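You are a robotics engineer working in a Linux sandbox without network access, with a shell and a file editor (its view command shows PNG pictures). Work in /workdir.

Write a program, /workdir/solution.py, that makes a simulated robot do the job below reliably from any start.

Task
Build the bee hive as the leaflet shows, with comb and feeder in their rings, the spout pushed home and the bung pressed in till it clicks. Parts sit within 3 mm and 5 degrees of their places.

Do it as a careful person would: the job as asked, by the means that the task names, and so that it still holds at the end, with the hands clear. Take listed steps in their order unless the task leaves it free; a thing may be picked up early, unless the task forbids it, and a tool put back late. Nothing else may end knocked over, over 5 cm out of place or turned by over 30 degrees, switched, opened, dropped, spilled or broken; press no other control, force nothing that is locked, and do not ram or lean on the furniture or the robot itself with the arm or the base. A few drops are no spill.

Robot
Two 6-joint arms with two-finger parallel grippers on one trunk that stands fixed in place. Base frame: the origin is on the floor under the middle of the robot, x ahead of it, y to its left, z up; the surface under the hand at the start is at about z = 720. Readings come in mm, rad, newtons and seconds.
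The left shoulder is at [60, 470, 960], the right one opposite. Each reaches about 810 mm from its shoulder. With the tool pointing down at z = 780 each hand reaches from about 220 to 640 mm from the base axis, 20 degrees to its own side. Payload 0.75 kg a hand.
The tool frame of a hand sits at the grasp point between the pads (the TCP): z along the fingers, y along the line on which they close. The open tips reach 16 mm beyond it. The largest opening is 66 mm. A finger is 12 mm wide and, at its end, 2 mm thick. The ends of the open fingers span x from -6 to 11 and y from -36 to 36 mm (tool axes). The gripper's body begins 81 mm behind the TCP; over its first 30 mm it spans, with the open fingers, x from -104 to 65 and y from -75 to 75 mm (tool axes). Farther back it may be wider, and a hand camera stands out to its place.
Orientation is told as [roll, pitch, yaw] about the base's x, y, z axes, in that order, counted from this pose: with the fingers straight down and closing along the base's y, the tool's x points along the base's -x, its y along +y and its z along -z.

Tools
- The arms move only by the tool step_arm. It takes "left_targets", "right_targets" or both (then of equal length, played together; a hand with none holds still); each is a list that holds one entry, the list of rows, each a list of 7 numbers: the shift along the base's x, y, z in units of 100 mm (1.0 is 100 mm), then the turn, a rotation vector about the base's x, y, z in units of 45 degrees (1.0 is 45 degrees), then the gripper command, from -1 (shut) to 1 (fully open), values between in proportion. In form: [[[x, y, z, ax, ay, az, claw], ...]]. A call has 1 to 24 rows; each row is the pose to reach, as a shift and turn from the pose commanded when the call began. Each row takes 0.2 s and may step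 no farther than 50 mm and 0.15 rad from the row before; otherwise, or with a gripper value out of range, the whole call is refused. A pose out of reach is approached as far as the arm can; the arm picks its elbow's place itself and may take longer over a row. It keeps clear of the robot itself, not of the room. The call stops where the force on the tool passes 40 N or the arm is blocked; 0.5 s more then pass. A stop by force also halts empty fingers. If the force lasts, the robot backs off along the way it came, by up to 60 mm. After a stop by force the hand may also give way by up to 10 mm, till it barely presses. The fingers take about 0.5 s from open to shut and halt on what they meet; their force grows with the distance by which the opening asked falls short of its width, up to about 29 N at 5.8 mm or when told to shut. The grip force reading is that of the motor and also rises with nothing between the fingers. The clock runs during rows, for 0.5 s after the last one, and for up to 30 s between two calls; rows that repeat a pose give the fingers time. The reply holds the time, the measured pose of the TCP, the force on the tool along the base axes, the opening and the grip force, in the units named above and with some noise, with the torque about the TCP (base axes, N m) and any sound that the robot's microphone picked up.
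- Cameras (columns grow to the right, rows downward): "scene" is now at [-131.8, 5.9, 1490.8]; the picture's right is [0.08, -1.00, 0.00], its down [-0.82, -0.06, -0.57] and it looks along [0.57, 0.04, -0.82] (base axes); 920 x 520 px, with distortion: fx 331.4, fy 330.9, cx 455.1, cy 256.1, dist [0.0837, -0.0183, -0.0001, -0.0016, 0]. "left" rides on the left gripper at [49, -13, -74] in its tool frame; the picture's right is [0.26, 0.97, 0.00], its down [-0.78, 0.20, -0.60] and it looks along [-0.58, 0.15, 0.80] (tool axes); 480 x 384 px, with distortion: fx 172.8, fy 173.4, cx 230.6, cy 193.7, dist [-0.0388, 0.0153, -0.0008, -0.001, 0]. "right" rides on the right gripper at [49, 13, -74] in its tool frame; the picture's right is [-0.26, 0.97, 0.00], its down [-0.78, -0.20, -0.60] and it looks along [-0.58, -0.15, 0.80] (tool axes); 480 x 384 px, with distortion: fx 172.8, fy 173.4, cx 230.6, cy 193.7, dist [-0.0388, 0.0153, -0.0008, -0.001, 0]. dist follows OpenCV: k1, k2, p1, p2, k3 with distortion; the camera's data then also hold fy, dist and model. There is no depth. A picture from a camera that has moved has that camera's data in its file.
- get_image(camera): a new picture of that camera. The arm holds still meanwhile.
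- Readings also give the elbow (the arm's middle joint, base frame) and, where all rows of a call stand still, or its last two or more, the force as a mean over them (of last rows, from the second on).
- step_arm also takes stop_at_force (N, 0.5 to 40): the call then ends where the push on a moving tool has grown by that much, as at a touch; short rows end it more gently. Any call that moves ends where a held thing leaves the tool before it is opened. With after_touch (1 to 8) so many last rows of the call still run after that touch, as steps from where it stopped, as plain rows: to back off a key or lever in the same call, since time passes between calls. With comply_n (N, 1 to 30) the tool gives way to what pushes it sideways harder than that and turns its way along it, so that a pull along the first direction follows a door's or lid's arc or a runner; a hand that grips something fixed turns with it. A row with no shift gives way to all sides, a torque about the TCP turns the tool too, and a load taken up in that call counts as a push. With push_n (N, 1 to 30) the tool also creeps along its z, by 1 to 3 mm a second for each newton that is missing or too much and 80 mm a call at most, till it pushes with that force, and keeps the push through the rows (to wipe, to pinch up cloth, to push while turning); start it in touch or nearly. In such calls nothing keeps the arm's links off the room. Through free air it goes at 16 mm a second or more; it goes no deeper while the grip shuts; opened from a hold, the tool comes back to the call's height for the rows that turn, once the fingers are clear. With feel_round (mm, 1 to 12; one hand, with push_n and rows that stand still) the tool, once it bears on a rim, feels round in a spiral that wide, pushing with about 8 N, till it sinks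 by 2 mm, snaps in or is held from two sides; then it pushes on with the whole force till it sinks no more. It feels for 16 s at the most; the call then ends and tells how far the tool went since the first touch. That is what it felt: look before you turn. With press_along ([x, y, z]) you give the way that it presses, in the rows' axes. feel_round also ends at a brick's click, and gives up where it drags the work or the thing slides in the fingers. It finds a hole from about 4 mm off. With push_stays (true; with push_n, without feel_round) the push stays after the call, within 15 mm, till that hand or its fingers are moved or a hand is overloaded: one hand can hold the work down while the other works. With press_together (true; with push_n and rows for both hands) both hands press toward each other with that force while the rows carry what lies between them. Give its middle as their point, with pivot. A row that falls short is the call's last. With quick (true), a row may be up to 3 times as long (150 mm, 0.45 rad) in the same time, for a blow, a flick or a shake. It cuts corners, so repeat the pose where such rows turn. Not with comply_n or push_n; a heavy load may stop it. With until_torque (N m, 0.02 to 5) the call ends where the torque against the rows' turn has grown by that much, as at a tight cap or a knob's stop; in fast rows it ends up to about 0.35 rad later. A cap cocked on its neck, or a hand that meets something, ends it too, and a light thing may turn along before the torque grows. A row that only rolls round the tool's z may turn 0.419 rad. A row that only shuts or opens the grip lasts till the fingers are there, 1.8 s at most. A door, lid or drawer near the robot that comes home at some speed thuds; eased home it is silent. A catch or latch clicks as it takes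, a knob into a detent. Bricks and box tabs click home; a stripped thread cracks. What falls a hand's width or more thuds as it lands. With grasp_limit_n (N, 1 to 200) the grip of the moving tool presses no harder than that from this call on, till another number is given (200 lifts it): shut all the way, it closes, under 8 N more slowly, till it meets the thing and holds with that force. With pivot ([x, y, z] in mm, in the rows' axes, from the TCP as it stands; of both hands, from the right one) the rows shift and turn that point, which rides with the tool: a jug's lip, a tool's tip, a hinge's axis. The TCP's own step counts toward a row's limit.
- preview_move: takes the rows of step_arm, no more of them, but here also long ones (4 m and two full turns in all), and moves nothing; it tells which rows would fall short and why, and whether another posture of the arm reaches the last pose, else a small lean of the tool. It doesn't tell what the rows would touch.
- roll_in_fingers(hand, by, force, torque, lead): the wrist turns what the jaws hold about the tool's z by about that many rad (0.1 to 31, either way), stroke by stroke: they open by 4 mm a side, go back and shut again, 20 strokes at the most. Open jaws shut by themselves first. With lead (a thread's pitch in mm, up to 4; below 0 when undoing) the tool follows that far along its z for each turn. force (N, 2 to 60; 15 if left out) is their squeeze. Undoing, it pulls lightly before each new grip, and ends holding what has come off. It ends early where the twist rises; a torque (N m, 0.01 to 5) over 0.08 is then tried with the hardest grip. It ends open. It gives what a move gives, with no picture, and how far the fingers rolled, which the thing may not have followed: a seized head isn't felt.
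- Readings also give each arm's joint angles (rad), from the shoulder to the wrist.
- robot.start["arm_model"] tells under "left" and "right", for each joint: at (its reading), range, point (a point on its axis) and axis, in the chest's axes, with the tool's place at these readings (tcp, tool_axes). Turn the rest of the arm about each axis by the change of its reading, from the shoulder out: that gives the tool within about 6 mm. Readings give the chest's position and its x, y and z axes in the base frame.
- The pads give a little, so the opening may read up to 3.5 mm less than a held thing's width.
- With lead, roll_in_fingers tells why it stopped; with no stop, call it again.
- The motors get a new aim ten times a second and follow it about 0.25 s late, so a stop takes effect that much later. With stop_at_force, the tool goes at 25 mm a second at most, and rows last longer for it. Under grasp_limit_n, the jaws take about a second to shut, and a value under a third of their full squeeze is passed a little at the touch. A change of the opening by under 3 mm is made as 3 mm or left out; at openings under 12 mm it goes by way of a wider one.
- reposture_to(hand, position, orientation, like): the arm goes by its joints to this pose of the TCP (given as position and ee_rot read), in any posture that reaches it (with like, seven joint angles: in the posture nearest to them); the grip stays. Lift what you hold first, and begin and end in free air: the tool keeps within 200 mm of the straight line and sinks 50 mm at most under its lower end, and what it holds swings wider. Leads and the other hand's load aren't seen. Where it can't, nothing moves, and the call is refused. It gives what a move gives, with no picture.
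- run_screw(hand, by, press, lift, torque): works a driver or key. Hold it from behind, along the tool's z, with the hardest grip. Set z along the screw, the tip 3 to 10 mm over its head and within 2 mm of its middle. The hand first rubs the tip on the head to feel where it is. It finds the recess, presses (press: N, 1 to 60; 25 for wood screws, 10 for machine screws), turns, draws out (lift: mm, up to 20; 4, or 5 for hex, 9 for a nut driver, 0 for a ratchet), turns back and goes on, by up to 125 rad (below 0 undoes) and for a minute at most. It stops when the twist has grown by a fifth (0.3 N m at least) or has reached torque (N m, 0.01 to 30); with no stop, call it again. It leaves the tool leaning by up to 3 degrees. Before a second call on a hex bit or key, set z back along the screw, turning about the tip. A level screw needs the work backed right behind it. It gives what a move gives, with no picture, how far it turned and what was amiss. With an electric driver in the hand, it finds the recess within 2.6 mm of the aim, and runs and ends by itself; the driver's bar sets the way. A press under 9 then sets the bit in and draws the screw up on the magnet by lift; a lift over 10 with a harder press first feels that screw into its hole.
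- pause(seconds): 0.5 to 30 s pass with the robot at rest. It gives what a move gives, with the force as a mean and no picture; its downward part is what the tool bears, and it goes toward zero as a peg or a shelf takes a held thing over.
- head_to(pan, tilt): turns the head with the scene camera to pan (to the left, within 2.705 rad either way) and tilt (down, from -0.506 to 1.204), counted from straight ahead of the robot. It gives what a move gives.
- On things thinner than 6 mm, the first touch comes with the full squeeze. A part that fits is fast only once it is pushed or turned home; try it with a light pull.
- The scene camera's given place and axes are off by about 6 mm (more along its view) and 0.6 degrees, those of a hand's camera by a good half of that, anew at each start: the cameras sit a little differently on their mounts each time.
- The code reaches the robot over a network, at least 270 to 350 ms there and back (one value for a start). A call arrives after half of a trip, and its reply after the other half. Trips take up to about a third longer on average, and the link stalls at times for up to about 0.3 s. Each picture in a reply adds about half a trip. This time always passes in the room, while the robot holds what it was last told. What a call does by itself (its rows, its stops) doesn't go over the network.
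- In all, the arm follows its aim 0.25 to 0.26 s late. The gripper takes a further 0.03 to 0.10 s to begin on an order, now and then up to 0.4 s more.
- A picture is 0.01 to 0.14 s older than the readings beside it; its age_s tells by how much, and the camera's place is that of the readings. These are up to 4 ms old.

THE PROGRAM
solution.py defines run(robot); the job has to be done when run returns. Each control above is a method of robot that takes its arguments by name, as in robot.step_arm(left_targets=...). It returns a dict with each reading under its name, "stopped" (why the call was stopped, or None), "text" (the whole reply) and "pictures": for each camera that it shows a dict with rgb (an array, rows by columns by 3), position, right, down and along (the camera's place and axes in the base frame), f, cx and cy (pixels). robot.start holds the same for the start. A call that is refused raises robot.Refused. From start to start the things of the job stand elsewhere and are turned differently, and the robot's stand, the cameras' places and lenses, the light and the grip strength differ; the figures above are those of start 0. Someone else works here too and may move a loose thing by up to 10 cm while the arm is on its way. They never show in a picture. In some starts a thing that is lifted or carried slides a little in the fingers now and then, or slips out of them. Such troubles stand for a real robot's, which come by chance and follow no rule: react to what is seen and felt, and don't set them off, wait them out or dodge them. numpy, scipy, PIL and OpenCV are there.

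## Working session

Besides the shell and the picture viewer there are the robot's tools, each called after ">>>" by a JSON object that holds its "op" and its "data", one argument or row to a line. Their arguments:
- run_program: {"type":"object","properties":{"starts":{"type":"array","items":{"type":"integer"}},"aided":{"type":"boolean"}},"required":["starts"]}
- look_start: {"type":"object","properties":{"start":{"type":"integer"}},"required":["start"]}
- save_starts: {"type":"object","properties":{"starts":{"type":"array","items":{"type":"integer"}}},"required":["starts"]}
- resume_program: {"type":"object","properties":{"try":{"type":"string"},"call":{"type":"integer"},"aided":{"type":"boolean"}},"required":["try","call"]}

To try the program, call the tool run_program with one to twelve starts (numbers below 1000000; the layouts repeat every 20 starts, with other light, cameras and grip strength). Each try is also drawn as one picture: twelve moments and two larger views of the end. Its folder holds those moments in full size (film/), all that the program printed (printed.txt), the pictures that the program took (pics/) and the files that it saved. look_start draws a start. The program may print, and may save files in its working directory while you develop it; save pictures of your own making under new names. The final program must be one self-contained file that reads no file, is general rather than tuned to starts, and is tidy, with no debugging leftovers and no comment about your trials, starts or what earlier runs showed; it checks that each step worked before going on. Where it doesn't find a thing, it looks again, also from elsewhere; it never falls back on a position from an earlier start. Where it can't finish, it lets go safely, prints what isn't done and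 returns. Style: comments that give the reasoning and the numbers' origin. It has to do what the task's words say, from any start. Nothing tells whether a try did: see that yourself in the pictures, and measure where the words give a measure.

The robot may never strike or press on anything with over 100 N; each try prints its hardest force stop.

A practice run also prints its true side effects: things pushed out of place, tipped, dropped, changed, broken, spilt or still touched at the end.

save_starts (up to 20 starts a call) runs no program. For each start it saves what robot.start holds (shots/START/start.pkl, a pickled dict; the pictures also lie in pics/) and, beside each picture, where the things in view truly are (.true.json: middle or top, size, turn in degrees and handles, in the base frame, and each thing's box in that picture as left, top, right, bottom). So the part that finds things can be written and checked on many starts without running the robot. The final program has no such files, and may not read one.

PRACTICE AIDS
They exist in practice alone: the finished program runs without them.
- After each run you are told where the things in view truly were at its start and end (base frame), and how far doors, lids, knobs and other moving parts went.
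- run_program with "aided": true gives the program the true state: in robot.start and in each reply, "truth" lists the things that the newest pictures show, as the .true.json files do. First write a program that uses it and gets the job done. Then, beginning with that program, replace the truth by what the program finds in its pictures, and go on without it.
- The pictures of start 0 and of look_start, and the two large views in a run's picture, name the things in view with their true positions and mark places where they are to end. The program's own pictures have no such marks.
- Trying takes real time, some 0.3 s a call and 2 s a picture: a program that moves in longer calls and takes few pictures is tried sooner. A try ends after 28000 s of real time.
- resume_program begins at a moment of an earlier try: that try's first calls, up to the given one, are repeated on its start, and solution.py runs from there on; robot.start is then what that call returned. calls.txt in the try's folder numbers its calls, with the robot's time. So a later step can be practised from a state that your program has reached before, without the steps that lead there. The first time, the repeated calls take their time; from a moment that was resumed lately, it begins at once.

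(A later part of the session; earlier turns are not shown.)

```bash
cd /workdir; cat src/e_world.py src/d_arm.py
```

```text
# ---------------------------------------------------------------- the estimate

# The joints read wrong by an offset that stays, chiefly in the wrist (the 2 to 6
# degrees of the robot's data), and by a wobble that changes with posture and load.
OFFSET = np.array([0.6, 0.6, 0.6, 3.0, 3.0, 3.0]) * DEG
WOBBLE = np.array([0.03, 0.04, 0.04, 0.07, 0.07, 0.07]) * DEG
GOOD_SCORE = 0.3        # edges times colour; chance matches stay below 0.25
GOOD_FIT = 0.36         # share of edges met; chance fits on wood grain stay below 0.3


class World:
    """A Kalman filter over a tree of frames: tools, cameras and parts.

    Each frame but the tools has a parent (None is the base), a pose in it, and
    six states for a twist of that pose. A held part hangs on its tool, a built
    one on the floor, so a picture of any of them tells about all that it rides on.
    """

    def __init__(self):
        blocks = [f'{side} {kind}' for side in SIDES for kind in ('offset', 'wobble', 'camera')]
        blocks += ['scene camera', *SHAPES]
        self.slot = {name: slice(6 * i, 6 * i + 6) for i, name in enumerate(blocks)}
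        self.P = np.zeros((6 * len(blocks),) * 2)
        self.parent, self.local, self.errors = {}, {}, {}
        self.q, self.opening = {}, {}
        for side in SIDES:
            for kind, sigma in (('offset', OFFSET), ('wobble', WOBBLE)):
                self.errors[f'{side} {kind}'] = np.zeros(6)
                self.loosen(f'{side} {kind}', np.diag(sigma ** 2))

    def parts(self):
        return [name for name in SHAPES if name in self.local]

    def error(self, side):
        return self.errors[f'{side} offset'] + self.errors[f'{side} wobble']

    def joints(self, side):
        return self.q[side] + self.error(side)

    def read(self, side, q):
        """Takes new joint readings. The wobble is renewed over some 0.3 rad of travel."""
        keep = np.exp(-np.abs(q - self.q.get(side, q)).max() / 0.3)
        self.q[side], name = q, f'{side} wobble'
        self.errors[name] *= keep
        self.P[self.slot[name]] *= keep
        self.P[:, self.slot[name]] *= keep
        self.loosen(name, (1 - keep ** 2) * np.diag(WOBBLE ** 2))

    def locate(self, name):
        """A frame's pose, and its twist about the base's origin by each state."""
        if name is None or name in SIDES:
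            T, J = np.eye(4), np.zeros((6, len(self.P)))
            if name:
                T = forward(name, self.joints(name))
                for kind in ('offset', 'wobble'):
                    J[:, self.slot[f'{name} {kind}']] = jacobian(name, self.joints(name))
            return T, J
        T, J = self.locate(self.parent[name])
        T = T @ self.local[name]
        J[:, self.slot[name]] += adjoint(T)
        return T, J

    def pose(self, name):
        return self.locate(name)[0]

    def relative(self, a, b):
        """The pose of b in a, and the twist of b in its own frame by each state."""
        (A, JA), (B, JB) = self.locate(a), self.locate(b)
        return inv(A) @ B, adjoint(inv(B)) @ (JB - JA)

    def doubt(self, a, b):
        J = self.relative(a, b)[1]
        return J @ self.P @ J.T

    def loosen(self, name, covariance):
        self.P[self.slot[name], self.slot[name]] += covariance

    def put(self, name, parent, T, covariance):
        """Forgets what was known of a frame and starts it anew."""
        self.parent[name], self.local[name] = parent, T
        self.P[self.slot[name]] = self.P[:, self.slot[name]] = 0
        self.loosen(name, covariance)

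    def forget(self, name):
        self.local.pop(name, None)
        self.parent.pop(name, None)

    def attach(self, name, parent, covariance):
        """Hangs a part on another frame, where it is now."""
        A = np.eye(len(self.P))
        self.local[name], A[self.slot[name]] = self.relative(parent, name)
        self.parent[name], self.P = parent, A @ self.P @ A.T
        self.loosen(name, covariance)

    def pinch(self, name, side, G):
        """Hangs a part on a hand that has shut on it, aiming at the grasp G.

        The flat pads centre the part and square it up. How it lies in their plane stays open.
        """
        self.attach(name, side, spread((0.5, 3, 0.5), (3, 1, 3), G @ PAD))
        fixed = [1, 3, 5]

        def measure():
            T, J = self.relative(name, side)
            return twist(inv(T) @ G)[fixed], J[fixed]

        self.update(measure, spread(0.5, (1.2, 0, 0.7))[fixed][:, fixed])

    def slip(self, name, amount):
        """Allows that a held part has slid and turned between the pads, by mm and degrees."""
        pad = inv(self.local[name]) @ PAD
        self.loosen(name, amount ** 2 * spread((1, 0.15, 1), (0.5, 1.2, 0.2), pad))

    def update(self, measure, R, gate=np.inf):
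        """Takes in measure() = (residual, its Jacobian), unless it is too unlikely."""
        total = np.zeros(len(self.P))
        for _ in range(3):
            residual, H = measure()
            innovation = residual + H @ total
            weight = np.linalg.inv(H @ self.P @ H.T + R)
            if not total.any() and innovation @ weight @ innovation > gate:
                return False
            K = self.P @ H.T @ weight
            step = K @ innovation - total
            total += step
            for name in self.errors:
                self.errors[name] += step[self.slot[name]]
            for name in self.local:
                self.local[name] = self.local[name] @ nudge(step[self.slot[name]])
        A = np.eye(len(self.P)) - K @ H
        self.P = A @ self.P @ A.T + K @ R @ K.T
        return True

    def footprint(self, name):
        return self.pose(name) @ inv(SHAPES[name].rest)

    def area(self):
        """Corners of the table's area that holds the kit: the boards and a margin."""
        if not all(board in self.local for board in BOARDS):
            return np.array([270.0, -680]), np.array([720.0, 680])
        centres = np.array([self.pose(board)[:2, 3] for board in BOARDS])
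        x = centres[:, 0].mean()
        return (np.array([x - 205, centres[:, 1].min() - 350]),
                np.array([x + 215, centres[:, 1].max() + 350]))

    def ground(self, name, F):
        """The height at which a part with this footprint stands level, else None."""
        shape = SHAPES[name]
        if name in BOARDS:
            return TABLE_Z
        centre = apply(F @ shape.rest, shape.centre)
        skin = apply(F @ shape.rest, shape.skin)
        for board in set(BOARDS) & set(self.local):
            inside = (150, 155) - np.abs(apply(inv(self.pose(board)), np.vstack([centre, skin]))[:, :2])
            if inside[0].min() > 10:
                return TABLE_Z + BOARD_H
            if inside.min(1).max() > -5:
                return None     # it may hang over the board's edge
        return TABLE_Z

    def stand(self, name):
        """Takes in that a loose part stands level on the table or on a board."""
        height = self.ground(name, self.footprint(name))
        sigma = np.array([0.2, 0.15 * DEG, 0.15 * DEG])
        if height is None:
            height, sigma = TABLE_Z + BOARD_H / 2, np.array([3, 4 * DEG, 4 * DEG])

        def measure():
            F, J = self.footprint(name), self.locate(name)[1]
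            rise = np.r_[Z, np.cross(F[:3, 3], Z)] @ J
            return np.r_[height - F[2, 3], np.cross(F[:3, 2], Z)[:2]], np.vstack([rise, J[3:5]])

        return self.update(measure, np.diag(sigma ** 2), gate=30)

    def groups(self, leave_out=(), margin=0):
        """Groups for Solids of all parts and arms but the named ones."""
        groups = [(self.pose(name), SHAPES[name].solids)
                  for name in self.parts() if name not in leave_out]
        for side in SIDES:
            if side not in leave_out:
                groups += arm_solids(side, self.joints(side), self.opening[side], margin)
        return groups

    def sight(self, picture, name):
        view = inv(self.pose(f'{picture.camera} camera'))
        # A board lies under the other parts, and a misplaced one would hide their feet.
        groups = self.groups((name, *BOARDS), margin=1.5)
        blockers = Solids([(view @ T, rows) for T, rows in groups])
        return Sight(picture, SHAPES.get(name, FINGERTIPS), blockers)

    def track(self, picture, name, untwin=False):
        """Fits a part near its expected pose and takes that in; tells whether it could.

        Given a hand's name it fits the open fingertips, which places that hand's camera.
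        """
        camera, sight = f'{picture.camera} camera', self.sight(picture, name)
        shape = sight.shape
        T, doubt = self.relative(camera, name)[0], self.doubt(camera, name)
        centre = apply(T, shape.centre)
        about = adjoint(shift(*-shape.centre))
        sigma = np.sqrt((about @ doubt @ about.T).diagonal())
        reach = 3 * sigma[:3].max() * picture.K[0, 0] / norm(centre)
        starts = [T] + (sight.hunt(T, doubt + spread(0.1, 0.1), int(min(reach, 45))) if reach > 3 else [])

        def merit(fit):
            x = twist(inv(T) @ fit[0])
            surprise = x @ np.linalg.solve(doubt + spread(0.5, 0.5), x)
            return fit[3] * min(1, 3 * sight.edges(fit[0])[1]) - 0.002 * surprise

        T, information, pull, met = max((sight.fit(U, 4 * doubt + spread(0.5, 0.5)) for U in starts), key=merit)
        rows, share = sight.edges(T)
        if len(rows) < 15 or (share < 0.2 and reach > 12):
            return False
        if met < GOOD_FIT + max(0, 4 / len(rows) - 0.06) and sight.match(T, 0)[0] < GOOD_SCORE:
            return False
        if untwin:
            T, information, pull = self.untwin(sight, name, T, information, pull)
        R = np.linalg.inv(information + np.linalg.inv(spread(200, 200)))
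        pull = R @ pull

        def measure():
            expected, J = self.relative(camera, name)
            return twist(inv(expected) @ T) + pull, J

        # However many edges there are, blur and shading shift them all by a part of
        # a pixel. That much doubt stays across the view, and in proportion along it.
        bias = (0.15 if picture.camera in SIDES else 0.4) * norm(centre) / picture.K[0, 0]
        # The shapes' own sizes are no surer than 0.25 mm, and in a partial view no errors cancel.
        bias = np.hypot(bias, 0.25) / min(1, 2 * share)
        depth = np.r_[T[:3, :3].T @ centre, 0 * Z] * bias / shape.radius
        R += np.outer(depth, depth) + spread(bias, (1 + shape.round) * bias / shape.radius / DEG,
                                             shift(*rows[:, :3].mean(0)))
        if name in SIDES:       # the fingertips' own outline is known no better than this
            R += spread(0.4, 0.3)
        return self.update(measure, R, gate=35)

    def untwin(self, sight, name, T, information, pull):
        """Turns a part round if its pegs or its entrance show better that way."""
        shape = SHAPES[name]
        twins = [shift(*shape.centre) @ turn(Z, angle) @ shift(*-shape.centre) for angle in shape.twins]
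        support, twin = max(((sight.support(T @ twin), twin) for twin in twins),
                            key=first, default=(-np.inf, None))
        if support < sight.support(T) + 2:
            return T, information, pull
        A = np.eye(len(self.P))
        A[self.slot[name], self.slot[name]] = adjoint(inv(twin))
        self.local[name], self.P = self.local[name] @ twin, A @ self.P @ A.T
        return sight.fit(T @ twin, spread(3, 3), (2, 1.5))[:3]

    def search(self, picture, name, around=None, radius=np.inf):
        """Looks for a part standing on the table. Gives (score, footprint), best first."""
        shape, sight = SHAPES[name], self.sight(picture, name)
        camera = self.pose(f'{picture.camera} camera')
        view, height = inv(camera), TABLE_Z + (name not in BOARDS) * BOARD_H / 2
        middle = apply(shape.rest, shape.centre)
        taken = [(inv(self.pose(other)), SHAPES[other]) for other in self.parts()
                 if other != name and (other in BOARDS) == (name in BOARDS)]
        low, high = self.area()

        def footprint(spot, yaw):
            return shift(*spot[:2], height) @ turn(Z, yaw) @ shift(*-middle[:2], 0)

        def attempt(spot, yaw, reach):
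            score, T = sight.match(view @ footprint(spot, yaw) @ shape.rest, reach)
            ray = camera[:3, :3] @ apply(T, shape.centre)
            spot = camera[:3, 3] + ray * (height + middle[2] - camera[2, 3]) / ray[2]
            gaps = [norm(np.maximum(np.abs(apply(into, spot) - other.centre) - other.half, 0))
                    for into, other in taken]
            free = min(gaps, default=np.inf) > 0.5 * shape.radius
            return score * (free and (low < spot[:2]).all() and (spot[:2] < high).all()), spot, yaw

        # Within a tile of a ninth of the camera's height the perspective hardly
        # changes, so there the part's picture can simply be shifted about.
        tile = max(20, (camera[2, 3] - height) / 9)
        found = []
        for spot in grid(*map(np.arange, low, high + tile / 2, (tile, tile)), [height + middle[2]]):
            seen = apply(view, spot)
            if not picture.within(picture.pixels(seen)) or seen[2] < 0.5 * norm(seen):
                continue
            if around is not None and norm(spot[:2] - around[:2]) > radius + tile:
                continue
            reach = int(min(0.65 * tile * picture.K[0, 0] / seen[2], 30))
            T = view @ footprint(spot, shape.yaws[0]) @ shape.rest
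            if sight.evidence(T, reach)[1].max() > 0.25:
                found.append(max((attempt(spot, yaw, reach) for yaw in shape.yaws), key=first))
        found.sort(key=first, reverse=True)
        steps = (-5, -2.5, 0, 2.5, 5) if len(shape.yaws) > 1 else (0,)
        results = []
        for _, spot, yaw in found[:8]:
            _, spot, yaw = max((attempt(spot, yaw + step, 4) for step in steps), key=first)
            score, spot, yaw = max((attempt(spot, yaw + twin, 1) for twin in (0, *shape.twins)), key=first)
            results.append((score, footprint(spot, yaw)))
        return sorted(results, key=first, reverse=True)


# ---------------------------------------------------------------- the arms
# Link lengths and joint ranges are those of robot.start['arm_model'].

SHOULDER = {'left': np.array([60.0, 470, 960]), 'right': np.array([60.0, -470, 960])}
MIRROR = {'left': -1, 'right': 1}       # the left arm counts joints 1, 4 and 6 the other way
UPPER_ARM, FOREARM, WRIST_TO_TCP = np.array([60.0, 0, 300]), 300.0, 199.8
JOINT_RANGE = np.array([[-3.05, -1.81, 0.03, -3.05, -1.83, -3.05],
                        [3.05, 1.22, 3.10, 3.05, 2.19, 3.05]])
DOWN = turn(Y, 180)                     # the tool's pose at roll = pitch = yaw = 0
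# A finger's half width and thickness along the tool's z; its middle is at x = 3.
FINGER = np.array([[-75, 23, 26], [-45, 30, 26], [-20, 17, 19], [0, 10, 8.5], [16, 5.2, 2]])
FULL_OPENING = 66.0
PAD = shift(3, 0, 8)                    # midway between the spots with which the fingers hold
GRIPPER = [box(-22, 26, -75, 75, -103, -72),        # the fingers' rail
           box(26, 60, -36, 36, -100, -73),         # the camera
           box(-104, -22, -40, 40, -150, -100),     # the housing
           box(-40, 45, -45, 45, -200, -100)]       # motor and wrist


def links(side, q):
    """Points on the six joints' axes, these axes, and the tool's pose."""
    sign = MIRROR[side]
    A = rot(Z * sign * q[0])
    B = A @ rot(Y * q[1])
    C = B @ rot(Y * q[2])
    D = C @ rot(Z * sign * q[3])
    R = D @ rot(Y * q[4]) @ rot(Z * sign * q[5])
    shoulder = SHOULDER[side]
    elbow = shoulder + B @ UPPER_ARM
    wrist = elbow + C[:, 2] * FOREARM
    return (np.array([shoulder, shoulder, elbow, wrist, wrist, wrist]),
            np.array([sign * Z, A[:, 1], A[:, 1], sign * C[:, 2], D[:, 1], sign * R[:, 2]]),
            pose(R, wrist + R[:, 2] * WRIST_TO_TCP))


def forward(side, q):
    return links(side, q)[2]


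def jacobian(side, q, point=0 * Z):
    """The twist about a point, in base axes, that each joint gives the tool."""
    points, axes, _ = links(side, q)
    return np.c_[np.cross(axes, point - points), axes].T


def inverse(side, T):
    """Joint angles with the elbow up and the wrist bent forward, or None."""
    wrist = T[:3, 3] - T[:3, 2] * WRIST_TO_TCP - SHOULDER[side]
    a, b, c = norm(UPPER_ARM), FOREARM, norm(wrist)
    if not 50 < c < a + b:
        return None
    azimuth = np.arctan2(wrist[1], wrist[0])
    zenith = np.arccos(wrist[2] / c)
    upper = zenith - np.arccos((a * a + c * c - b * b) / (2 * a * c))
    upper -= np.arctan2(UPPER_ARM[0], UPPER_ARM[2])
    fore = zenith + np.arccos((b * b + c * c - a * a) / (2 * b * c))
    M = (rot(Z * azimuth) @ rot(Y * fore)).T @ T[:3, :3]
    sign = MIRROR[side]
    return np.array([sign * azimuth, upper, fore - upper, sign * np.arctan2(M[1, 2], M[0, 2]),
                     np.arccos(np.clip(M[2, 2], -1, 1)), sign * np.arctan2(M[2, 1], -M[2, 0])])


def finger_size(z):
    return np.interp(z, FINGER[:, 0], FINGER[:, 1]), np.interp(z, FINGER[:, 0], FINGER[:, 2])


def arm_solids(side, q, opening, margin=0):
    """The arm as groups for Solids; the links are cylinders of 45 mm radius."""
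    points, _, tool = links(side, q)
    hand = list(GRIPPER)
    cuts = (16, 8, 0, -10, -20, -45, -75)
    for z1, z0 in zip(cuts, cuts[1:]):
        width, thickness = np.maximum(finger_size(z0), finger_size(z1))
        hand += [box(PAD[0, 3] - width - margin, PAD[0, 3] + width + margin,
                     s * (opening / 2 - margin), s * (opening / 2 + thickness + margin),
                     z0, z1 + margin) for s in (-1, 1)]
    return [(tool, hand)] + [(pose(aligning(Z, b - a), a), [post(0, 0, 45, -30, norm(b - a) + 30)])
                             for a, b in (points[1:3], points[2:4])]


def hand_points(opening):
    """Points on the hand's skin in the tool's frame, and the extra room each needs."""
    fingers = []
    for z in (16, 10, 3, -5, -14, -24, -34, -45, -58, -70):
        width, thickness = finger_size(z)
        fingers += [(PAD[0, 3] + x * width, s * (opening / 2 + y * thickness), z) for s in (-1, 1)
                    for x, y in ((-1, 0), (0, 0), (1, 0), (-0.6, 1), (0.6, 1))]
    body = np.vstack([box_edges(solid, 16)[:, :3] for solid in GRIPPER])
    return np.vstack([fingers, body]), np.r_[np.zeros(len(fingers)), np.full(len(body), 5.0)]
```

```bash
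cd /workdir; cat src/a_geom.py src/b_shapes.py
```

```text
"""Builds the bee hive of the leaflet with two soft arms and three cameras.

The arms' readings are off by millimetres and degrees, while the pegs and holes
leave about a millimetre. So the program keeps one running estimate (a Kalman
filter) of the arms' errors, the cameras' mounts and every part's pose, and
feeds it by fitting the parts' known edges to the pictures. One hand carries a
part while the other hand's camera watches the joint from the side.

Lengths are in mm. A pose is a 4 x 4 matrix, a twist is (shift, rotation vector).
"""
import contextlib
import copy
import functools
import itertools

import cv2
import numpy as np
from numpy.lib.stride_tricks import sliding_window_view

DEG = np.pi / 180
X, Y, Z = np.eye(3)
TABLE_Z = 720.0
SIDES = ('left', 'right')


class Setback(Exception):
    """A step went wrong in a way that another attempt may mend."""


class NoWay(Setback):
    """An arm has no clear way. It has not moved."""


# ---------------------------------------------------------------- geometry

def first(items):
    return items[0]


def norm(v):
    return np.sqrt(np.einsum('...i,...i', v, v, dtype=float))


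def unit(v):
    return v / (norm(v)[..., None] + 1e-12)


def rot(vector):
    return cv2.Rodrigues(np.asarray(vector, float))[0]


def rotvec(R):
    return cv2.Rodrigues(np.ascontiguousarray(R))[0].ravel()


def pose(R=np.eye(3), p=0):
    T = np.eye(4)
    T[:3, :3], T[:3, 3] = R, p
    return T


def shift(x, y, z):
    return pose(p=(x, y, z))


def turn(axis, degrees):
    return pose(rot(axis * degrees * DEG))


def inv(T):
    return pose(T[:3, :3].T, -T[:3, :3].T @ T[:3, 3])


def apply(T, points):
    return points @ T[:3, :3].T + T[:3, 3]


def nudge(x):
    return pose(rot(x[3:]), x[:3])


def twist(T):
    return np.r_[T[:3, 3], rotvec(T[:3, :3])]


def adjoint(T):
    """Carries a twist from the frame T into the frame that T is given in."""
    A = np.zeros((6, 6))
    A[:3, :3] = A[3:, 3:] = T[:3, :3]
    A[:3, 3:] = np.cross(T[:3, 3], T[:3, :3].T).T
    return A


def between(A, B, share):
    return A @ nudge(twist(inv(A) @ B) * share)


def aligning(a, b):
    """The least rotation that turns the direction a into b."""
    axis = np.cross(a, b)
    return rot(unit(axis) * np.arctan2(norm(axis), a @ b))


def heading(v):
    return np.arctan2(v[1], v[0]) / DEG


def wrap(degrees):
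    return (degrees + 180) % 360 - 180


def spread(mm, degrees, frame=np.eye(4)):
    """Covariance of a twist from its standard deviations along and about a frame's axes."""
    root = adjoint(frame) * np.r_[np.ones(3) * mm, np.ones(3) * degrees * DEG]
    return root @ root.T


def box(x0, x1, y0, y1, z0, z1):
    return [(x0 + x1) / 2, (y0 + y1) / 2, (z0 + z1) / 2,
            abs(x1 - x0) / 2, abs(y1 - y0) / 2, abs(z1 - z0) / 2, 0]


def post(x, y, r, z0, z1):
    return [x, y, (z0 + z1) / 2, r, r, (z1 - z0) / 2, 1]


class Solids:
    """Boxes and cylinders, given as pairs of a pose and a list of box() or post()."""

    def __init__(self, groups):
        rows = np.array([row for _, group in groups for row in group], float)
        poses = np.array([T for T, group in groups for _ in group])
        self.axes, self.half, self.round = poses[:, :3, :3], rows[:, 3:6], rows[:, 6:] > 0
        self.centre = poses[:, :3, 3] + np.einsum('mij,mj->mi', self.axes, rows[:, :3])
        self.size = norm(self.half)

    def distance(self, points, far=70.0):
        """Distance of each point from the nearest solid, below 0 inside, far at most."""
        middle = points.mean(0)
        near = norm(self.centre - middle) < self.size + norm(points - middle).max() + far
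        local = np.abs((points - self.centre[near, None]) @ self.axes[near])
        radial = np.hypot(local[..., 0], local[..., 1])
        local[..., 0] = np.where(self.round[near], radial, local[..., 0])
        local[..., 1] *= ~self.round[near]
        out = local - self.half[near, None]
        return (norm(np.maximum(out, 0)) + np.minimum(out.max(2), 0)).min(0, initial=far)

    def hide(self, points, eye):
        """Which of the points are hidden from the eye."""
        middle = points.sum(0) / max(len(points), 1)
        way = eye - middle
        foot = middle + np.clip((self.centre - middle) @ way / (way @ way), 0, 1)[:, None] * way
        near = norm(self.centre - foot) < self.size + norm(points - middle).max(initial=0)
        start = (points - self.centre[near, None]) @ self.axes[near]
        ray = (eye - points) @ self.axes[near] + 1e-9
        half = self.half[near, None] - 0.4      # so that a solid doesn't hide its own edges
        t1, t2 = (-half - start) / ray, (half - start) / ray
        (x, y, _), (u, v, _) = start.T, ray.T
        a, b = u * u + v * v, x * u + y * v
        root = np.sqrt(np.maximum(b * b - a * (x * x + y * y - half.T[0] ** 2), 0))
        root[:, ~self.round[near, 0]] = np.inf
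        enter = functools.reduce(np.maximum, np.minimum(t1, t2).T, (-b - root) / a)
        leave = functools.reduce(np.minimum, np.maximum(t1, t2).T, (-b + root) / a)
        return ((leave > enter) & (leave > 0) & (leave < 1)).any(1)


# ---------------------------------------------------------------- the kit
# Sizes are those of the kit, measured from close-up pictures. A part's origin
# is the middle of its underside; x runs from peg to peg and -y is the front.

HALF, INNER = 62.5, 44.5            # a frame's outer and inner half width
PEG_X, PEG_R, PEG_H = 53.5, 4.0, 11.0
FLOOR_H, LID_H, BOARD_H = 26.0, 16.0, 8.0
HOLE_Z = 23.0                       # the entrance, over the blue frame's underside
SPOUT_SHANK, SPOUT_LENGTH = 16.0, 44.0
BUNG_SHANK, BUNG_H = 12.0, 28.0


def line(a, b, facing=(0, 0, 0), step=5.0):
    """Rows of (point, tangent, the side from which alone the edge shows)."""
    a, b = np.array(a, float), np.array(b, float)
    n = max(2, round(norm(b - a) / step))
    share = np.linspace(0, 1, n + 2)[1:-1, None]
    return np.c_[a + share * (b - a), np.tile(np.r_[unit(b - a), facing], (n, 1))]


def circle(x, y, z, r, facing=(0, 0, 0)):
    a = np.linspace(0, 2 * np.pi, int(np.clip(3 * r, 10, 30)), endpoint=False)
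    return np.c_[x + r * np.cos(a), y + r * np.sin(a), z + 0 * a,
                 -np.sin(a), np.cos(a), 0 * a, np.tile(facing, (len(a), 1))]


def ring_edges(inner, outer, z0, z1):
    """A low ring: its foot shows outside on the near side, inside on the far side."""
    rows = [circle(0, 0, z1, inner), circle(0, 0, z1, outer)]
    for r, sign in ((inner, -1), (outer, 1)):
        rows.append(circle(0, 0, z0, r))
        rows[-1][:, 6:] = sign * unit(rows[-1][:, :3] * (1, 1, 0)) - 0.3 * Z
    return rows


def moved(T, rows):
    """Moves rows of a point followed by directions."""
    turned = rows[:, 3:].reshape(len(rows), -1, 3) @ T[:3, :3].T
    return np.c_[apply(T, rows[:, :3]), turned.reshape(len(rows), -1)]


def box_edges(solid, step=7.0):
    centre, half = np.array(solid[:3]), np.array(solid[3:6])
    corners = [np.array(c) for c in itertools.product((-1, 1), repeat=3)]
    return np.vstack([line(centre + a * half, centre + b * half, step=step)
                      for a, b in itertools.combinations(corners, 2) if (a != b).sum() == 1])


def grid(xs, ys, zs):
    return np.array(list(itertools.product(xs, ys, zs)), float)


def spots(points, facing):
    """Rows of (point, normal) at which a surface's colour is looked up."""
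    return np.c_[points, np.broadcast_to(facing, points.shape)]


def ring_spots(r, z, facing=None):
    a = np.arange(12) * np.pi / 6
    out = np.c_[np.cos(a), np.sin(a), 0 * a]
    return spots(r * out + z * Z, out if facing is None else facing)


class Shape:
    """What a part fills and what it looks like.

    cones are (x, y, r0, z0, r1, z1): their outlines depend on the viewpoint.
    colours are pairs of a colour's name and spots() of that colour.
    yaws are the turns that a search has to try, twins the further turns after
    which the part looks nearly the same, rest its pose over its footprint.
    """

    def __init__(self, solids, edges, colours, cones=(), yaws=(0,), twins=(), rest=np.eye(4)):
        self.solids, self.edges, self.cones = solids, np.vstack(edges), cones
        self.yaws, self.twins, self.rest = yaws, twins, rest
        self.spots = np.vstack([points for _, points in colours])
        self.spot_colours = np.concatenate(
            [[list(COLOURS).index(name)] * len(points) for name, points in colours])
        self.body = Solids([(np.eye(4), solids)])
        self.skin = np.vstack([self.edges[::2, :3], self.spots[:, :3]])
        low, high = self.edges[:, :3].min(0), self.edges[:, :3].max(0)
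        self.centre, self.half = (low + high) / 2, (high - low) / 2
        self.radius = self.half.max()
        self.round = all(solid[6] for solid in solids)

    def outline(self, eye):
        """Rows of (point, tangent) of the edges that show from the eye."""
        edges = self.edges
        rows = [edges[((eye - edges[:, :3]) * edges[:, 6:]).sum(1) >= 0, :6]]
        for x, y, r0, z0, r1, z1 in self.cones:
            slope = (r1 - r0) / (z1 - z0)
            cos = (r0 + slope * (eye[2] - z0)) / (np.hypot(eye[0] - x, eye[1] - y) + 1e-9)
            if abs(cos) < 1:
                rise = np.linspace(0, z1 - z0, round((z1 - z0) / 3) + 2)[1:-1, None]
                for a in np.arctan2(eye[1] - y, eye[0] - x) + np.arccos(cos) * np.array([-1, 1]):
                    out = np.array([np.cos(a), np.sin(a), 0])
                    along = Z + slope * out
                    rows.append(np.c_[(x, y, z0) + r0 * out + rise * along,
                                      np.tile(unit(along), (len(rise), 1))])
        rows = np.vstack(rows)
        return rows[~self.body.hide(rows[:, :3], eye)]


def pegs(z):
    """Solids, edges and cones of the two pegs, whose tops are chamfered."""
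    xs, neck = (-PEG_X, PEG_X), z + PEG_H - 1.4
    return ([post(x, 0, PEG_R, z, neck) for x in xs] + [post(x, 0, 2.6, neck, z + PEG_H) for x in xs],
            [circle(x, 0, height, PEG_R) for x in xs for height in (z, neck)],
            [(x, 0, PEG_R, z, PEG_R, neck) for x in xs])


def frame_shape(paint, h, inside=()):
    solids, edges, cones = pegs(h)
    solids += [box(s * INNER, s * HALF, -HALF, HALF, 0, h) for s in (-1, 1)]
    solids += [box(-HALF, HALF, s * INNER, s * HALF, 0, h) for s in (-1, 1)]
    edges += list(inside)
    colours = []
    # The paint stops 1.5 mm short of the wood's edges and stands 0.3 mm proud.
    # Where a painted face shows, the paint's rim is the clearer edge, except at
    # a corner that stands against the background.
    x, y, z0, z1 = HALF - 1.2, -HALF - 0.3, 1.4, h - 1.7
    for angle in (0, 90, 180, 270):
        side = [line((-x, y, z1), (x, y, z1), -Y),
                line((-HALF, -HALF, h), (HALF, -HALF, h), Y),
                line((-INNER, -INNER, h), (INNER, -INNER, h))]
        for s in (-1, 1):
            side += [line((s * x, y, z0), (s * x, y, z1), s * X),
                     line((s * HALF, -HALF, 0), (s * HALF, -HALF, h), -s * X),
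                     line((s * 9, y, z0), (s * x, y, z0), -Y)]
        if paint == 'blue' and angle == 0:
            # The entrance lies in a bare patch, 21 wide and 32.4 high.
            side += [line((s * 10.6, y, z0), (s * 10.6, y, 32.4), -Y, 4) for s in (-1, 1)]
            side += [line((-10.6, y, 32.4), (10.6, y, 32.4), -Y, 4),
                     moved(shift(0, -HALF, HOLE_Z) @ turn(X, 90), circle(0, 0, 0, 7.2, Z))]
        T = turn(Z, angle)
        edges.append(moved(T, np.vstack(side)))
        face = grid((-50, -35, -20, 20, 35, 50), [y], (0.3 * h, 0.7 * h))
        colours += [(paint, moved(T, spots(face, -Y))),
                    ('wood', moved(T, spots(grid((-30, 30), [-PEG_X], [h]), Z)))]
    if paint == 'blue':
        return Shape(solids, edges, colours, cones, range(0, 90, 9), (90, 180, 270))
    solids.append(box(-INNER, INNER, -INNER, INNER, 0, 5))
    return Shape(solids, edges, colours, cones, range(0, 90, 9), (90,))


def floor_shape():
    """The origin is under the ring; the landing board adds 30 mm in front."""
    solids, edges, cones = pegs(FLOOR_H)
    plate = box(-HALF, HALF, -HALF - 30, HALF, 14, FLOOR_H)
    solids += [plate, box(-HALF + 6, HALF - 6, -HALF - 25, HALF - 5, 0, 14)]
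    edges += [box_edges(plate, 5)] + ring_edges(27, 31, FLOOR_H, FLOOR_H + 5)
    top = grid((-52, -38, 38, 52), (-65, -40, -15, 20, 50), [FLOOR_H])
    return Shape(solids, edges, [('wood', spots(top, Z))], cones, range(0, 180, 9), (180,))


def lid_shape():
    solids = [box(-HALF, HALF, -HALF, HALF, 0, LID_H)]
    solids += [box(-HALF, HALF, s * 41, s * 57.5, LID_H, 31.5) for s in (-1, 1)]
    edges = [box_edges(solid) for solid in solids]
    edges += [circle(0, 0, LID_H, 9.45)] + [circle(x, 0, LID_H, 4.5) for x in (-PEG_X, PEG_X)]
    xs = (-50, -30, 30, 50)
    colours = [('red', spots(grid(xs + (-10, 10), (-49, 49), [31.5]), Z)),
               ('pink', spots(grid(xs, (-18, 18), [LID_H]), Z))]
    return Shape(solids, edges, colours, yaws=range(0, 180, 9))


def round_shape(colour, tiers, extra=(), **more):
    """A turned part from its tiers (r0, z0, r1, z1)."""
    edges = [circle(0, 0, z, r) for r0, z0, r1, z1 in tiers for r, z in ((r0, z0), (r1, z1))]
    sides = [ring_spots(max(r0, r1), z0 + (z1 - z0) * s)
             for r0, z0, r1, z1 in tiers for s in (0.3, 0.7)]
    top = ring_spots(0.6 * tiers[-1][2], tiers[-1][3], Z)
    return Shape([post(0, 0, (r0 + r1) / 2, z0, z1) for r0, z0, r1, z1 in tiers],
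                 edges + list(extra), [(colour, np.vstack(sides + [top]))],
                 [(0, 0, *tier) for tier in tiers], **more)


def board_shape():
    """A parts board. Its rim, along +y, is on the far side from the robot."""
    solids = [box(-150, 150, -155, 155, 0, BOARD_H), box(-150, 150, 147, 155, 0, 30)]
    top = grid((-138, -70, 0, 70, 138), (-143, -70, 0, 60, 115), [BOARD_H])
    return Shape(solids, [box_edges(solid, 16) for solid in solids],
                 [('grey', spots(top, Z))], yaws=range(-105, -74, 5))


def fingertips_shape():
    """The open fingers' outlines in the tool's frame, as the hands' cameras see them."""
    edges, dark = [], []
    for s in (-1, 1):
        a, b = np.array([8.65, s * 33.1, 16.05]), np.array([-1.5, s * 32.9, 15.7])
        edges += [line(a, b, step=1.3), line(a, a + (7.65, s * 14.45, -36), step=3),
                  line(b, b + (-6.25, s * 1.5, -20), step=2.5)]
        dark += [(3.5 + x * (3 + 0.2 * k), s * 33, 14 - k) for x in (-1, 1) for k in (0, 6, 12)]
    return Shape([box(0, 1, 0, 1, -200, -199)], edges, [('black', spots(np.array(dark), -Z))])


# A tint is (log green/red, log blue/red, log brightness). Each picture is shifted
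# till the table has this one, which takes out the light and the camera's cast.
TABLE_TINT = np.array([-0.44, -0.99, 4.61])
# Mean and scatter of each material's hue (degrees), saturation and brightness.
COLOURS = {
    'grey': ((-114.5, 0.5, 4.75), (5, 0.1, 0.35)),
    'wood': ((-111, 0.78, 5.1), (2.5, 0.1, 0.2)),
    'blue': ((68, 0.7, 4.05), (14, 0.25, 0.4)),
    'green': ((-28, 0.43, 3.8), (24, 0.13, 0.35)),
    'yellow': ((-103.8, 1.77, 4.1), (2, 0.25, 0.3)),
    'red': ((-128.8, 1.87, 4.53), (2.5, 0.3, 0.3)),
    'pink': ((-119.3, 1.21, 4.78), (1.5, 0.13, 0.2)),
    'wax': ((-109.7, 1.18, 4.5), (1.5, 0.2, 0.4)),
    'orange': ((-111, 2.1, 3.9), (2.5, 0.35, 0.4)),
    'cork': ((-113.2, 0.92, 4.65), (1.8, 0.14, 0.45)),
    'straw': ((-106.7, 0.85, 4.7), (1.8, 0.14, 0.45)),
    'black': ((0, 0.2, 3.3), (1000, 0.25, 0.6)),
}

HONEY_FRAME = frame_shape('yellow', 40, ring_edges(16.5, 20, 5, 9) + [
    line((-INNER, y, 5), (INNER, y, 5)) for y in (-34.5, 34.5)])
SHAPES = {
    'lid': lid_shape(),
    'blue frame': frame_shape('blue', 60),
    'green frame': frame_shape('green', 45, [circle(0, 0, 5, 30)]),
    'first yellow frame': HONEY_FRAME,
    'second yellow frame': HONEY_FRAME,
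    'floor': floor_shape(),
    'first board': board_shape(),
    'second board': board_shape(),
    'comb': round_shape('wax', [(r, z, r, z + 4) for r, z in ((25, 2), (24, 10), (22, 18), (18, 26))]),
    'feeder': round_shape('orange', [(15, 0, 17, 27.7)], [circle(0, 0, 27.7, 14.9)]),
    # The spout's z runs from its nose to its mouth, and it rests on its side.
    'spout': round_shape('straw', [(6.85, 0, 6.85, SPOUT_SHANK),
                                   (11, SPOUT_SHANK, 11, SPOUT_LENGTH)],
                         [circle(0, 0, SPOUT_LENGTH, 5.7)], yaws=range(0, 360, 20),
                         rest=shift(22, 0, 11) @ turn(Y, -90)),
    'bung': round_shape('cork', [(9, 0, 9, BUNG_SHANK), (13.8, BUNG_SHANK, 13.8, BUNG_H)]),
}
FINGERTIPS = fingertips_shape()
BOARDS = ('first board', 'second board')
```

```bash
cd /workdir; cat src/c_vision.py; cat dev/mk.py dev/wrap.py dev/ed.py dev/n.sh
```

```text
# ---------------------------------------------------------------- pictures

DIRECTIONS = 12     # edge directions are told apart in steps of 15 degrees
BORDER = 60         # px of empty margin round the evidence maps


class Picture:
    """A camera's picture and the evidence of edges and colours in it."""

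    def __init__(self, camera, data):
        self.camera = camera
        self.rgb = np.asarray(data['rgb'], np.float32)
        self.size = np.array(self.rgb.shape[1::-1])
        self.K = np.array([[data['f'], 0, data['cx']], [0, data['fy'], data['cy']], [0, 0, 1]])
        self.dist = np.array(data['dist'], float)
        u, _, v = np.linalg.svd(np.array([data['right'], data['down'], data['along']]).T)
        self.told = pose(u @ v, data['position'])
        self.maps = None

    def pixels(self, points):
        """Projects points of the camera's frame; those behind it land far outside."""
        xy = points[..., :2] / np.maximum(points[..., 2:], 1e-3)
        x, y = xy[..., 0], xy[..., 1]
        r2 = np.minimum(x * x + y * y, 3)
        k1, k2, p1, p2 = self.dist[:4]
        gain = 1 + k1 * r2 + k2 * r2 * r2
        bent = np.stack([x * gain + 2 * p1 * x * y + p2 * (r2 + 2 * x * x),
                         y * gain + 2 * p2 * x * y + p1 * (r2 + 2 * y * y)], -1)
        return bent * self.K.diagonal()[:2] + self.K[:2, 2]

    def ray(self, uv):
        xy = cv2.undistortPoints(np.reshape(uv, (1, 1, 2)).astype(float), self.K, self.dist)
        return unit(np.r_[xy.ravel(), 1])

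    def within(self, uv):
        return ((uv > 3) & (uv < self.size - 4)).all(-1)

    def sample(self, uv):
        uv = uv.astype(np.float32)
        return cv2.remap(self.rgb, uv[..., 0], uv[..., 1], cv2.INTER_CUBIC,
                         borderMode=cv2.BORDER_REPLICATE)

    def shades(self):
        """Hue, saturation and brightness of each pixel, balanced on the table."""
        log = np.log(cv2.GaussianBlur(self.rgb, (0, 0), 0.6) + 10)
        tints = np.dstack([log[..., 1] - log[..., 0], log[..., 2] - log[..., 0], log.mean(2)])
        table = grid(range(300, 720, 10), range(-600, 600, 10), [TABLE_Z])
        uv = self.pixels(apply(inv(self.told), table))
        u, v = uv[self.within(uv)].astype(int).T
        offsets, cast = tints[v, u] - TABLE_TINT, np.zeros(3)
        for _ in range(8):      # mean shift to the commonest tint near the table's
            weight = np.exp(-0.5 * (((offsets - cast) / (0.07, 0.15, 0.3)) ** 2).sum(1))
            cast = weight @ offsets / (weight.sum() + 5)
        a, b, brightness = np.moveaxis(tints - np.float32(cast), 2, 0)
        return np.degrees(np.arctan2(b, a)), np.hypot(a, b), brightness

    def prepare(self):
        """One map of 0 to 1 for each edge direction, then one for each colour."""
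        log = cv2.GaussianBlur(np.log(self.rgb + 12), (0, 0), 0.9)
        gx, gy = cv2.Sobel(log, -1, 1, 0) / 8, cv2.Sobel(log, -1, 0, 1) / 8
        xx, xy, yy = (gx * gx).sum(2), (gx * gy).sum(2), (gy * gy).sum(2)
        maps = []
        for a in np.arange(DIRECTIONS) * np.pi / DIRECTIONS:
            c, s = float(np.cos(a)), float(np.sin(a))
            across = np.maximum(xx * c * c + 2 * xy * c * s + yy * s * s, 0)
            edge = np.maximum(np.sqrt(across) - 1.5 * np.sqrt(np.abs(xx + yy - across)), 0)
            maps.append(cv2.GaussianBlur(edge / (edge + 0.05), (0, 0), 0.9))
        shades = self.shades()
        for mean, scatter in COLOURS.values():
            off = sum(((shade - m) / s) ** 2 for shade, m, s in zip(shades, mean, scatter))
            maps.append(1 / (1 + (off / 6) ** 2))
        self.maps = np.pad(np.array(maps), ((0, 0), (BORDER, BORDER), (BORDER, BORDER)))

    def edge_offsets(self, uv, normal, reach):
        """How far along each normal the likeliest edge lies, and its weight."""
        steps = np.arange(-reach - 1, reach + 1.01, 0.5)
        across = uv[:, None] + steps[:, None] * normal[:, None]
        along = (normal[:, ::-1] * (1, -1))[:, None]
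        profile = sum(self.sample(across + k * along) for k in (-1, 0, 1)) / 3
        slope, steps = norm(profile[:, 2:] - profile[:, :-2]), steps[2:-2]
        before, middle, after = slope[:, :-2], slope[:, 1:-1], slope[:, 2:]
        peaks = (middle >= before) & (middle > after) & (middle > 3)    # 3: the grain
        merit = peaks * np.sqrt(middle) * np.exp(-(steps / reach) ** 2)
        best = np.arange(len(uv)), merit.argmax(1)
        a, b, c = before[best], middle[best], after[best]
        offset = steps[best[1]] + 0.25 * (a - c) / np.minimum(a - 2 * b + c, -1e-6)
        return np.where(peaks[best], offset, 0), peaks[best] * b / (b + 8)


class Sight:
    """One shape in one picture. Poses are the part's, in the camera's frame."""

    def __init__(self, picture, shape, blockers):
        self.picture, self.shape, self.blockers = picture, shape, blockers

    def shows(self, T, points):
        seen = apply(T, points)
        return self.picture.within(self.picture.pixels(seen)) & ~self.blockers.hide(seen, 0 * Z)

    def edges(self, T):
        """The edges in view, and their share of those that the part turns to us."""
        rows = self.shape.outline(inv(T)[:3, 3])
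        shown = self.shows(T, rows[:, :3])
        return rows[shown], shown.mean() if len(rows) else 0

    def project(self, T, rows):
        uv = self.picture.pixels(apply(T, rows[:, :3]))
        along = unit(self.picture.pixels(apply(T, rows[:, :3] + 0.2 * rows[:, 3:])) - uv)
        return uv, along[:, ::-1] * (-1, 1)

    def evidence(self, T, reach):
        """Mean edge and colour evidence for all shifts of up to reach px."""
        shape, picture = self.shape, self.picture
        windows = sliding_window_view(picture.maps, (2 * reach + 1,) * 2, (1, 2))

        def total(channel, uv, weight):
            u, v = (np.round(uv).astype(int) + BORDER - reach).T
            return np.tensordot(np.float32(weight), windows[channel, v, u], 1)

        rows, share = self.edges(T)
        uv, normal = self.project(T, rows)
        direction = np.round(np.arctan2(normal[:, 1], normal[:, 0]) / np.pi * DIRECTIONS)
        # A few edges would match anything, so over half hidden counts against a pose.
        edge = total(direction.astype(int) % DIRECTIONS, uv,
                     np.full(len(uv), min(1, 2 * share) / max(len(uv), 1)))
        eye, points = inv(T)[:3, 3], shape.spots[:, :3]
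        facing = (unit(eye - points) * shape.spots[:, 3:]).sum(1) - 0.15
        shown = (facing > 0) & self.shows(T, points) & ~shape.body.hide(points, eye)
        # Each colour that should show has to be there, hence the geometric mean.
        colours = []
        for index in np.unique(shape.spot_colours):
            these = shown & (shape.spot_colours == index)
            if facing[these].sum() > 1:
                colours.append(total(DIRECTIONS + index, picture.pixels(apply(T, points[these])),
                                     facing[these] / facing[these].sum()))
        return edge, np.prod(colours, 0) ** (1 / len(colours)) if colours else 0 * edge

    def match(self, T, reach):
        """The best shift of the pose across the picture, as (score, pose)."""
        edge, colour = self.evidence(T, reach)
        score = edge * (0.1 + colour)
        v, u = np.unravel_index(score.argmax(), score.shape)
        centre = apply(T, self.shape.centre)
        there = self.picture.ray(self.picture.pixels(centre) + (u - reach, v - reach))
        return score[v, u], pose(aligning(centre, there)) @ T

    def support(self, T):
        """Edges that are found speak for a pose, edges that are missing against it."""
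        return (self.evidence(T, 1)[0].max() - 0.25) * len(self.edges(T)[0])

    def hunt(self, T, doubt, reach):
        """The likeliest few poses within the doubt: random tries, ever closer round the best."""
        root, rng = np.linalg.cholesky(doubt), np.random.default_rng(0)
        centre, best = self.shape.centre, [T]
        for scale, reach in ((1, reach), (0.8, min(reach, 10)), (0.5, 5), (0.3, 3))[:2 + 2 * (reach > 8)]:
            tries = list(best)
            for seed in itertools.islice(itertools.cycle(best), 28):
                U = seed @ nudge(scale * root @ rng.standard_normal(6))
                tries.append(pose(aligning(apply(U, centre), apply(seed, centre))) @ U)
            best = [U for _, U in sorted((self.match(U, reach) for U in tries), key=first)[-4:]]
        return best

    def fit(self, T, doubt, reaches=(4, 3, 2, 1.5, 1.5)):
        """Fits the edges, starting at T; doubt is the covariance that ties the fit to T.

        Gives the pose, the information that the edges alone hold about a twist
        of it (matrix and vector), and the share of the edges that were met.
        """
        start, tie = T, np.linalg.inv(doubt)
        for reach in reaches:
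            rows, _ = self.edges(T)
            if len(rows) < 12:
                return T, np.zeros((6, 6)), np.zeros(6), 0
            points = rows[:, :3]
            uv, normal = self.project(T, rows)
            offset, strength = self.picture.edge_offsets(uv, normal, reach)
            slope = np.stack([((self.picture.pixels(apply(T, points + 0.1 * e)) - uv) * normal).sum(1)
                              for e in np.eye(3)], 1) / 0.1
            J = np.c_[slope, np.cross(points, slope)]
            J[:, 5] *= not self.shape.round
            back, x = twist(inv(T) @ start), np.zeros(6)
            for _ in range(4):
                # Neighbouring points err alike: all count as 30 points of 0.3 px.
                met = strength / (1 + ((offset - J @ x) / (0.35 * reach)) ** 2) ** 2
                weighted = J.T * met * min(1, 30 / len(rows)) / 0.3 ** 2
                x = np.linalg.solve(weighted @ J + tie, weighted @ offset + tie @ back)
            T = T @ nudge(x)
        return T, weighted @ J, weighted @ (offset - J @ x), met.mean()


"""mk.py [last step] [run first-step] [exp.py]: builds solution.py with the dev wrapper"""
import sys,glob,pickle,base64,zlib
src=''.join(open(f).read() for f in sorted(glob.glob('/workdir/src/[a-z]_*.py')))
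exp=open('/workdir/dev/'+sys.argv.pop()).read() if sys.argv[-1].endswith('.py') and len(sys.argv)>1 else ''
last=int(sys.argv[1]) if len(sys.argv)>1 else 99; first=0; state=''; call=0
if len(sys.argv)>2:
    first=int(sys.argv[3]); d=glob.glob(f'/workdir/runs/{sys.argv[2]}*')[0]
    e=[e for e in pickle.load(open(d+'/log.pkl','rb')) if e['kind']=='state' and e['step']==first][0]
    state=base64.b64encode(zlib.compress(e['state'])).decode(); call=e['n']; print('resume',d.split('/')[-1],'call',call)
open('/workdir/solution.py','w').write(src+exp+f'\nLAST={last}; FIRST={first}; CALL0={call}; STATE={state!r}\n'+open('/workdir/dev/wrap.py').read())


# ======== development wrapper
import sys, pickle, time, traceback, base64, zlib
np.set_printoptions(precision=2, suppress=True, linewidth=200)
LOG = []; NOTE = []; CALLS = [CALL0]
def note(*a):
    NOTE.append('[%d] ' % CALLS[0] + ' '.join(('%.2f' % x) if isinstance(x, float) else str(x) for x in a))
class Tap:
    def __init__(s, r): s.r = r; s.start = r.start; s.Refused = r.Refused
    def __getattr__(s, k):
        f = getattr(s.r, k)
        def g(**kw):
            rep = f(**kw); CALLS[0] += 1
            LOG.append(dict(kind='call', n=CALLS[0], f=k, kw=kw, rep={a: b for a, b in rep.items() if a != 'pictures'}))
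            if k == 'get_image': LOG[-1]['pic'] = {a: b for a, b in rep['pictures'][kw['camera']].items() if a != 'rgb'}
            for l in rep['text'].split('\n'):
                if any(w in l.lower() for w in ('sound', 'click', 'thud', 'heard', 'microph')): note('SOUND', l[:200])
            if rep.get('stopped'): note('STOPPED', rep['stopped'])
            return rep
        return g
def _spy(cls, name, after):
    f = getattr(cls, name)
    def g(self, *a, **k):
        r = f(self, *a, **k); after(self, r, *a, **k); return r
    setattr(cls, name, g)
_last = {}
_spy(Sight, 'fit', lambda s, r, *a: r[3] >= _last.get('met', 0) and _last.update(met=r[3], T=r[0], share=s.edges(r[0])[1], score=s.match(r[0], 0)[0]))
_upd = World.update
def upd(self, measure, R, gate=np.inf):
    r, H = measure(); _last['chi'] = float(r @ np.linalg.solve(H @ self.P @ H.T + R, r)); _last['r'] = r
    return _upd(self, measure, R, gate)
World.update = upd
_trk = World.track
def trk(self, pic, name, *a):
    _last.clear(); LOG.append(dict(kind='track', n=CALLS[0], name=name, cam=pic.camera, world=pickle.dumps(self.__dict__)))
    ok = _trk(self, pic, name, *a); r = _last.get('r', np.zeros(6)); LOG[-1].update(ok=ok, T=_last.get('T'))
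    note('  track', pic.camera, name, 'ok' if ok else 'FAIL', 'met %.2f sc %.2f sh %.2f chi %.0f' % (_last['met'], _last['score'], _last['share'], _last.get('chi', -1)), 'r', np.round(r[:3], 1), np.round(r[3:] / DEG, 1))
    return ok
World.track = trk
_spy(World, 'search', lambda s, r, pic, name, *a: note('  search', pic.camera, name, [(round(float(x), 2), F[:2, 3].round().tolist()) for x, F in r[:2]]))
_spy(Rig, 'settle', lambda s, r, side, T, *a, **k: note('  settle', side, r, (s.world.pose(side)[:3, 3] - T[:3, 3]).round(1)))
_spy(Rig, 'grip', lambda s, r, side, *a, **k: note('grip', side, a, s.world.opening[side], s.reply[side + '_gripper_force']))
_spy(Rig, 'press', lambda s, r, side, f: note('  press', f, s.world.pose(side)[:3, 3].round(1), s.reply.get(side + '_mean force')))
_spy(Job, 'plan', lambda s, r, name, *a, **k: note('plan', name, r[0], 'G', r[1][:3, 3].round(), 'z', r[1][:3, 2], 'goal', r[2][:3, 3].round()))
_spy(Job, 'plan_drag', lambda s, r, *a: note('drag', r[0], 'z', r[1][:3, 2], 'to', r[2][-1][:3, 3].round(), heading(r[2][0][:3, 0]), heading(r[2][-1][:3, 0])))
_spy(Job, 'to_go', lambda s, r, name: (NOTE[-1].endswith(str(r.round(1))) or note('  to_go', name, r.round(1))))
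_miss = miss
def miss(name, T, goal):
    r = _miss(name, T, goal); note('  miss', name, r[0].round(1), float(r[1])); return r
_drv = Rig.drive
def drv(self, side, path, *a, **k):
    e = dict(kind='drive', n=CALLS[0], side=side, q0=self.world.q[side].copy(), aim0=self.aim[side].copy(), trim=self.trim[side].copy(), path=path - self.world.error(side), held=self.held(side), free=(a[0] if a else k.get('free', True)))
    try: return _drv(self, side, path, *a, **k)
    finally: e.update(q1=self.world.q[side].copy(), aim1=self.aim[side].copy()); LOG.append(e)
Rig.drive = drv
_cmd = Rig.command
def cmd(self, side, commands, *a, **k):
    e = dict(kind='cmd', n=CALLS[0], side=side, q0=self.world.q[side].copy(), aim=self.aim[side].copy(), trim=self.trim[side].copy(), commands=np.array(commands), held=self.held(side))
    try: return _cmd(self, side, commands, *a, **k)
    finally: e['q1'] = self.world.q[side].copy(); LOG.append(e)
Rig.command = cmd
_sb = Setback.__init__
def sb(self, *a): note('SETBACK', *a); Exception.__init__(self, *a)
Setback.__init__ = sb
_steps = Job.steps
def steps(self):
    out = []
    for i, (nm, f) in enumerate(_steps(self)):
        def g(f=f, i=i):
            if i > LAST: raise KeyboardInterrupt
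            LOG.append(dict(kind='state', n=CALLS[0], step=i, state=pickle.dumps({k: (v.__dict__ if k == 'world' else v) for k, v in self.__dict__.items() if k not in ('robot', 'reply')})))
            note('=== step', i, getattr(f, '__name__', None) or f.args, 't=%.0f cpu=%.0f' % (self.reply['t'], time.process_time())); return f()
        if i >= FIRST: out.append((nm, g))
    return out
Job.steps = steps
if STATE:
    def init(self, robot):
        d = pickle.loads(zlib.decompress(base64.b64decode(STATE))); w = World(); w.__dict__ = d.pop('world'); self.__dict__.update(d); self.world = w; self.robot = robot; self.reply = robot.start
    Job.__init__ = init; Job.begin = lambda s: None
    _ov = Job.overview
    Job.overview = lambda s: _ov(s) if CALLS[0] > CALL0 else None
_run = run
def run(robot):
    t0 = time.time()
    try: _run(Tap(robot))
    except KeyboardInterrupt: pass
    except Exception: note(traceback.format_exc()[-1500:] if not isinstance(sys.exc_info()[1], Setback) else 'END ' + str(sys.exc_info()[1]))
    open('notes.txt', 'w').write('\n'.join(NOTE) + '\n'); pickle.dump(LOG, open('log.pkl', 'wb'))
    print('real %.0f s, cpu %.0f s, calls %d' % (time.time() - t0, time.process_time(), CALLS[0]), '|', NOTE[-1][-300:])
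def sub(f,a,b,n=1):
    p='/workdir/'+(f if '/' in f else 'src/'+f); s=open(p).read(); assert s.count(a)>=1 and (n==0 or s.count(a)==n),(f,s.count(a),a[:60]); open(p,'w').write(s.replace(a,b))
def span(f,a,b,new):
    p='/workdir/'+(f if '/' in f else 'src/'+f); s=open(p).read(); i=s.index(a); j=s.index(b,i) if b else len(s); open(p,'w').write(s[:i]+new+s[j:])
#!/bin/bash
# n.sh RUN [a b] [all]: notes without the successful tracks
f=$(ls -d /workdir/runs/$1*)/notes.txt
if [ "$4" = all ]; then grep -v " scene " $f; else grep -v "track scene" $f | grep -v "track.* ok " | grep -v "settle.*True" | grep -v "FAIL met 0.00"; fi | awk -F'[][]' -v a=${2:-0} -v b=${3:-9999} '$2>=a && $2<=b' | sed 's/ r \[0. 0. 0.\] \[0. 0. 0.\]//' | cut -c1-150
```

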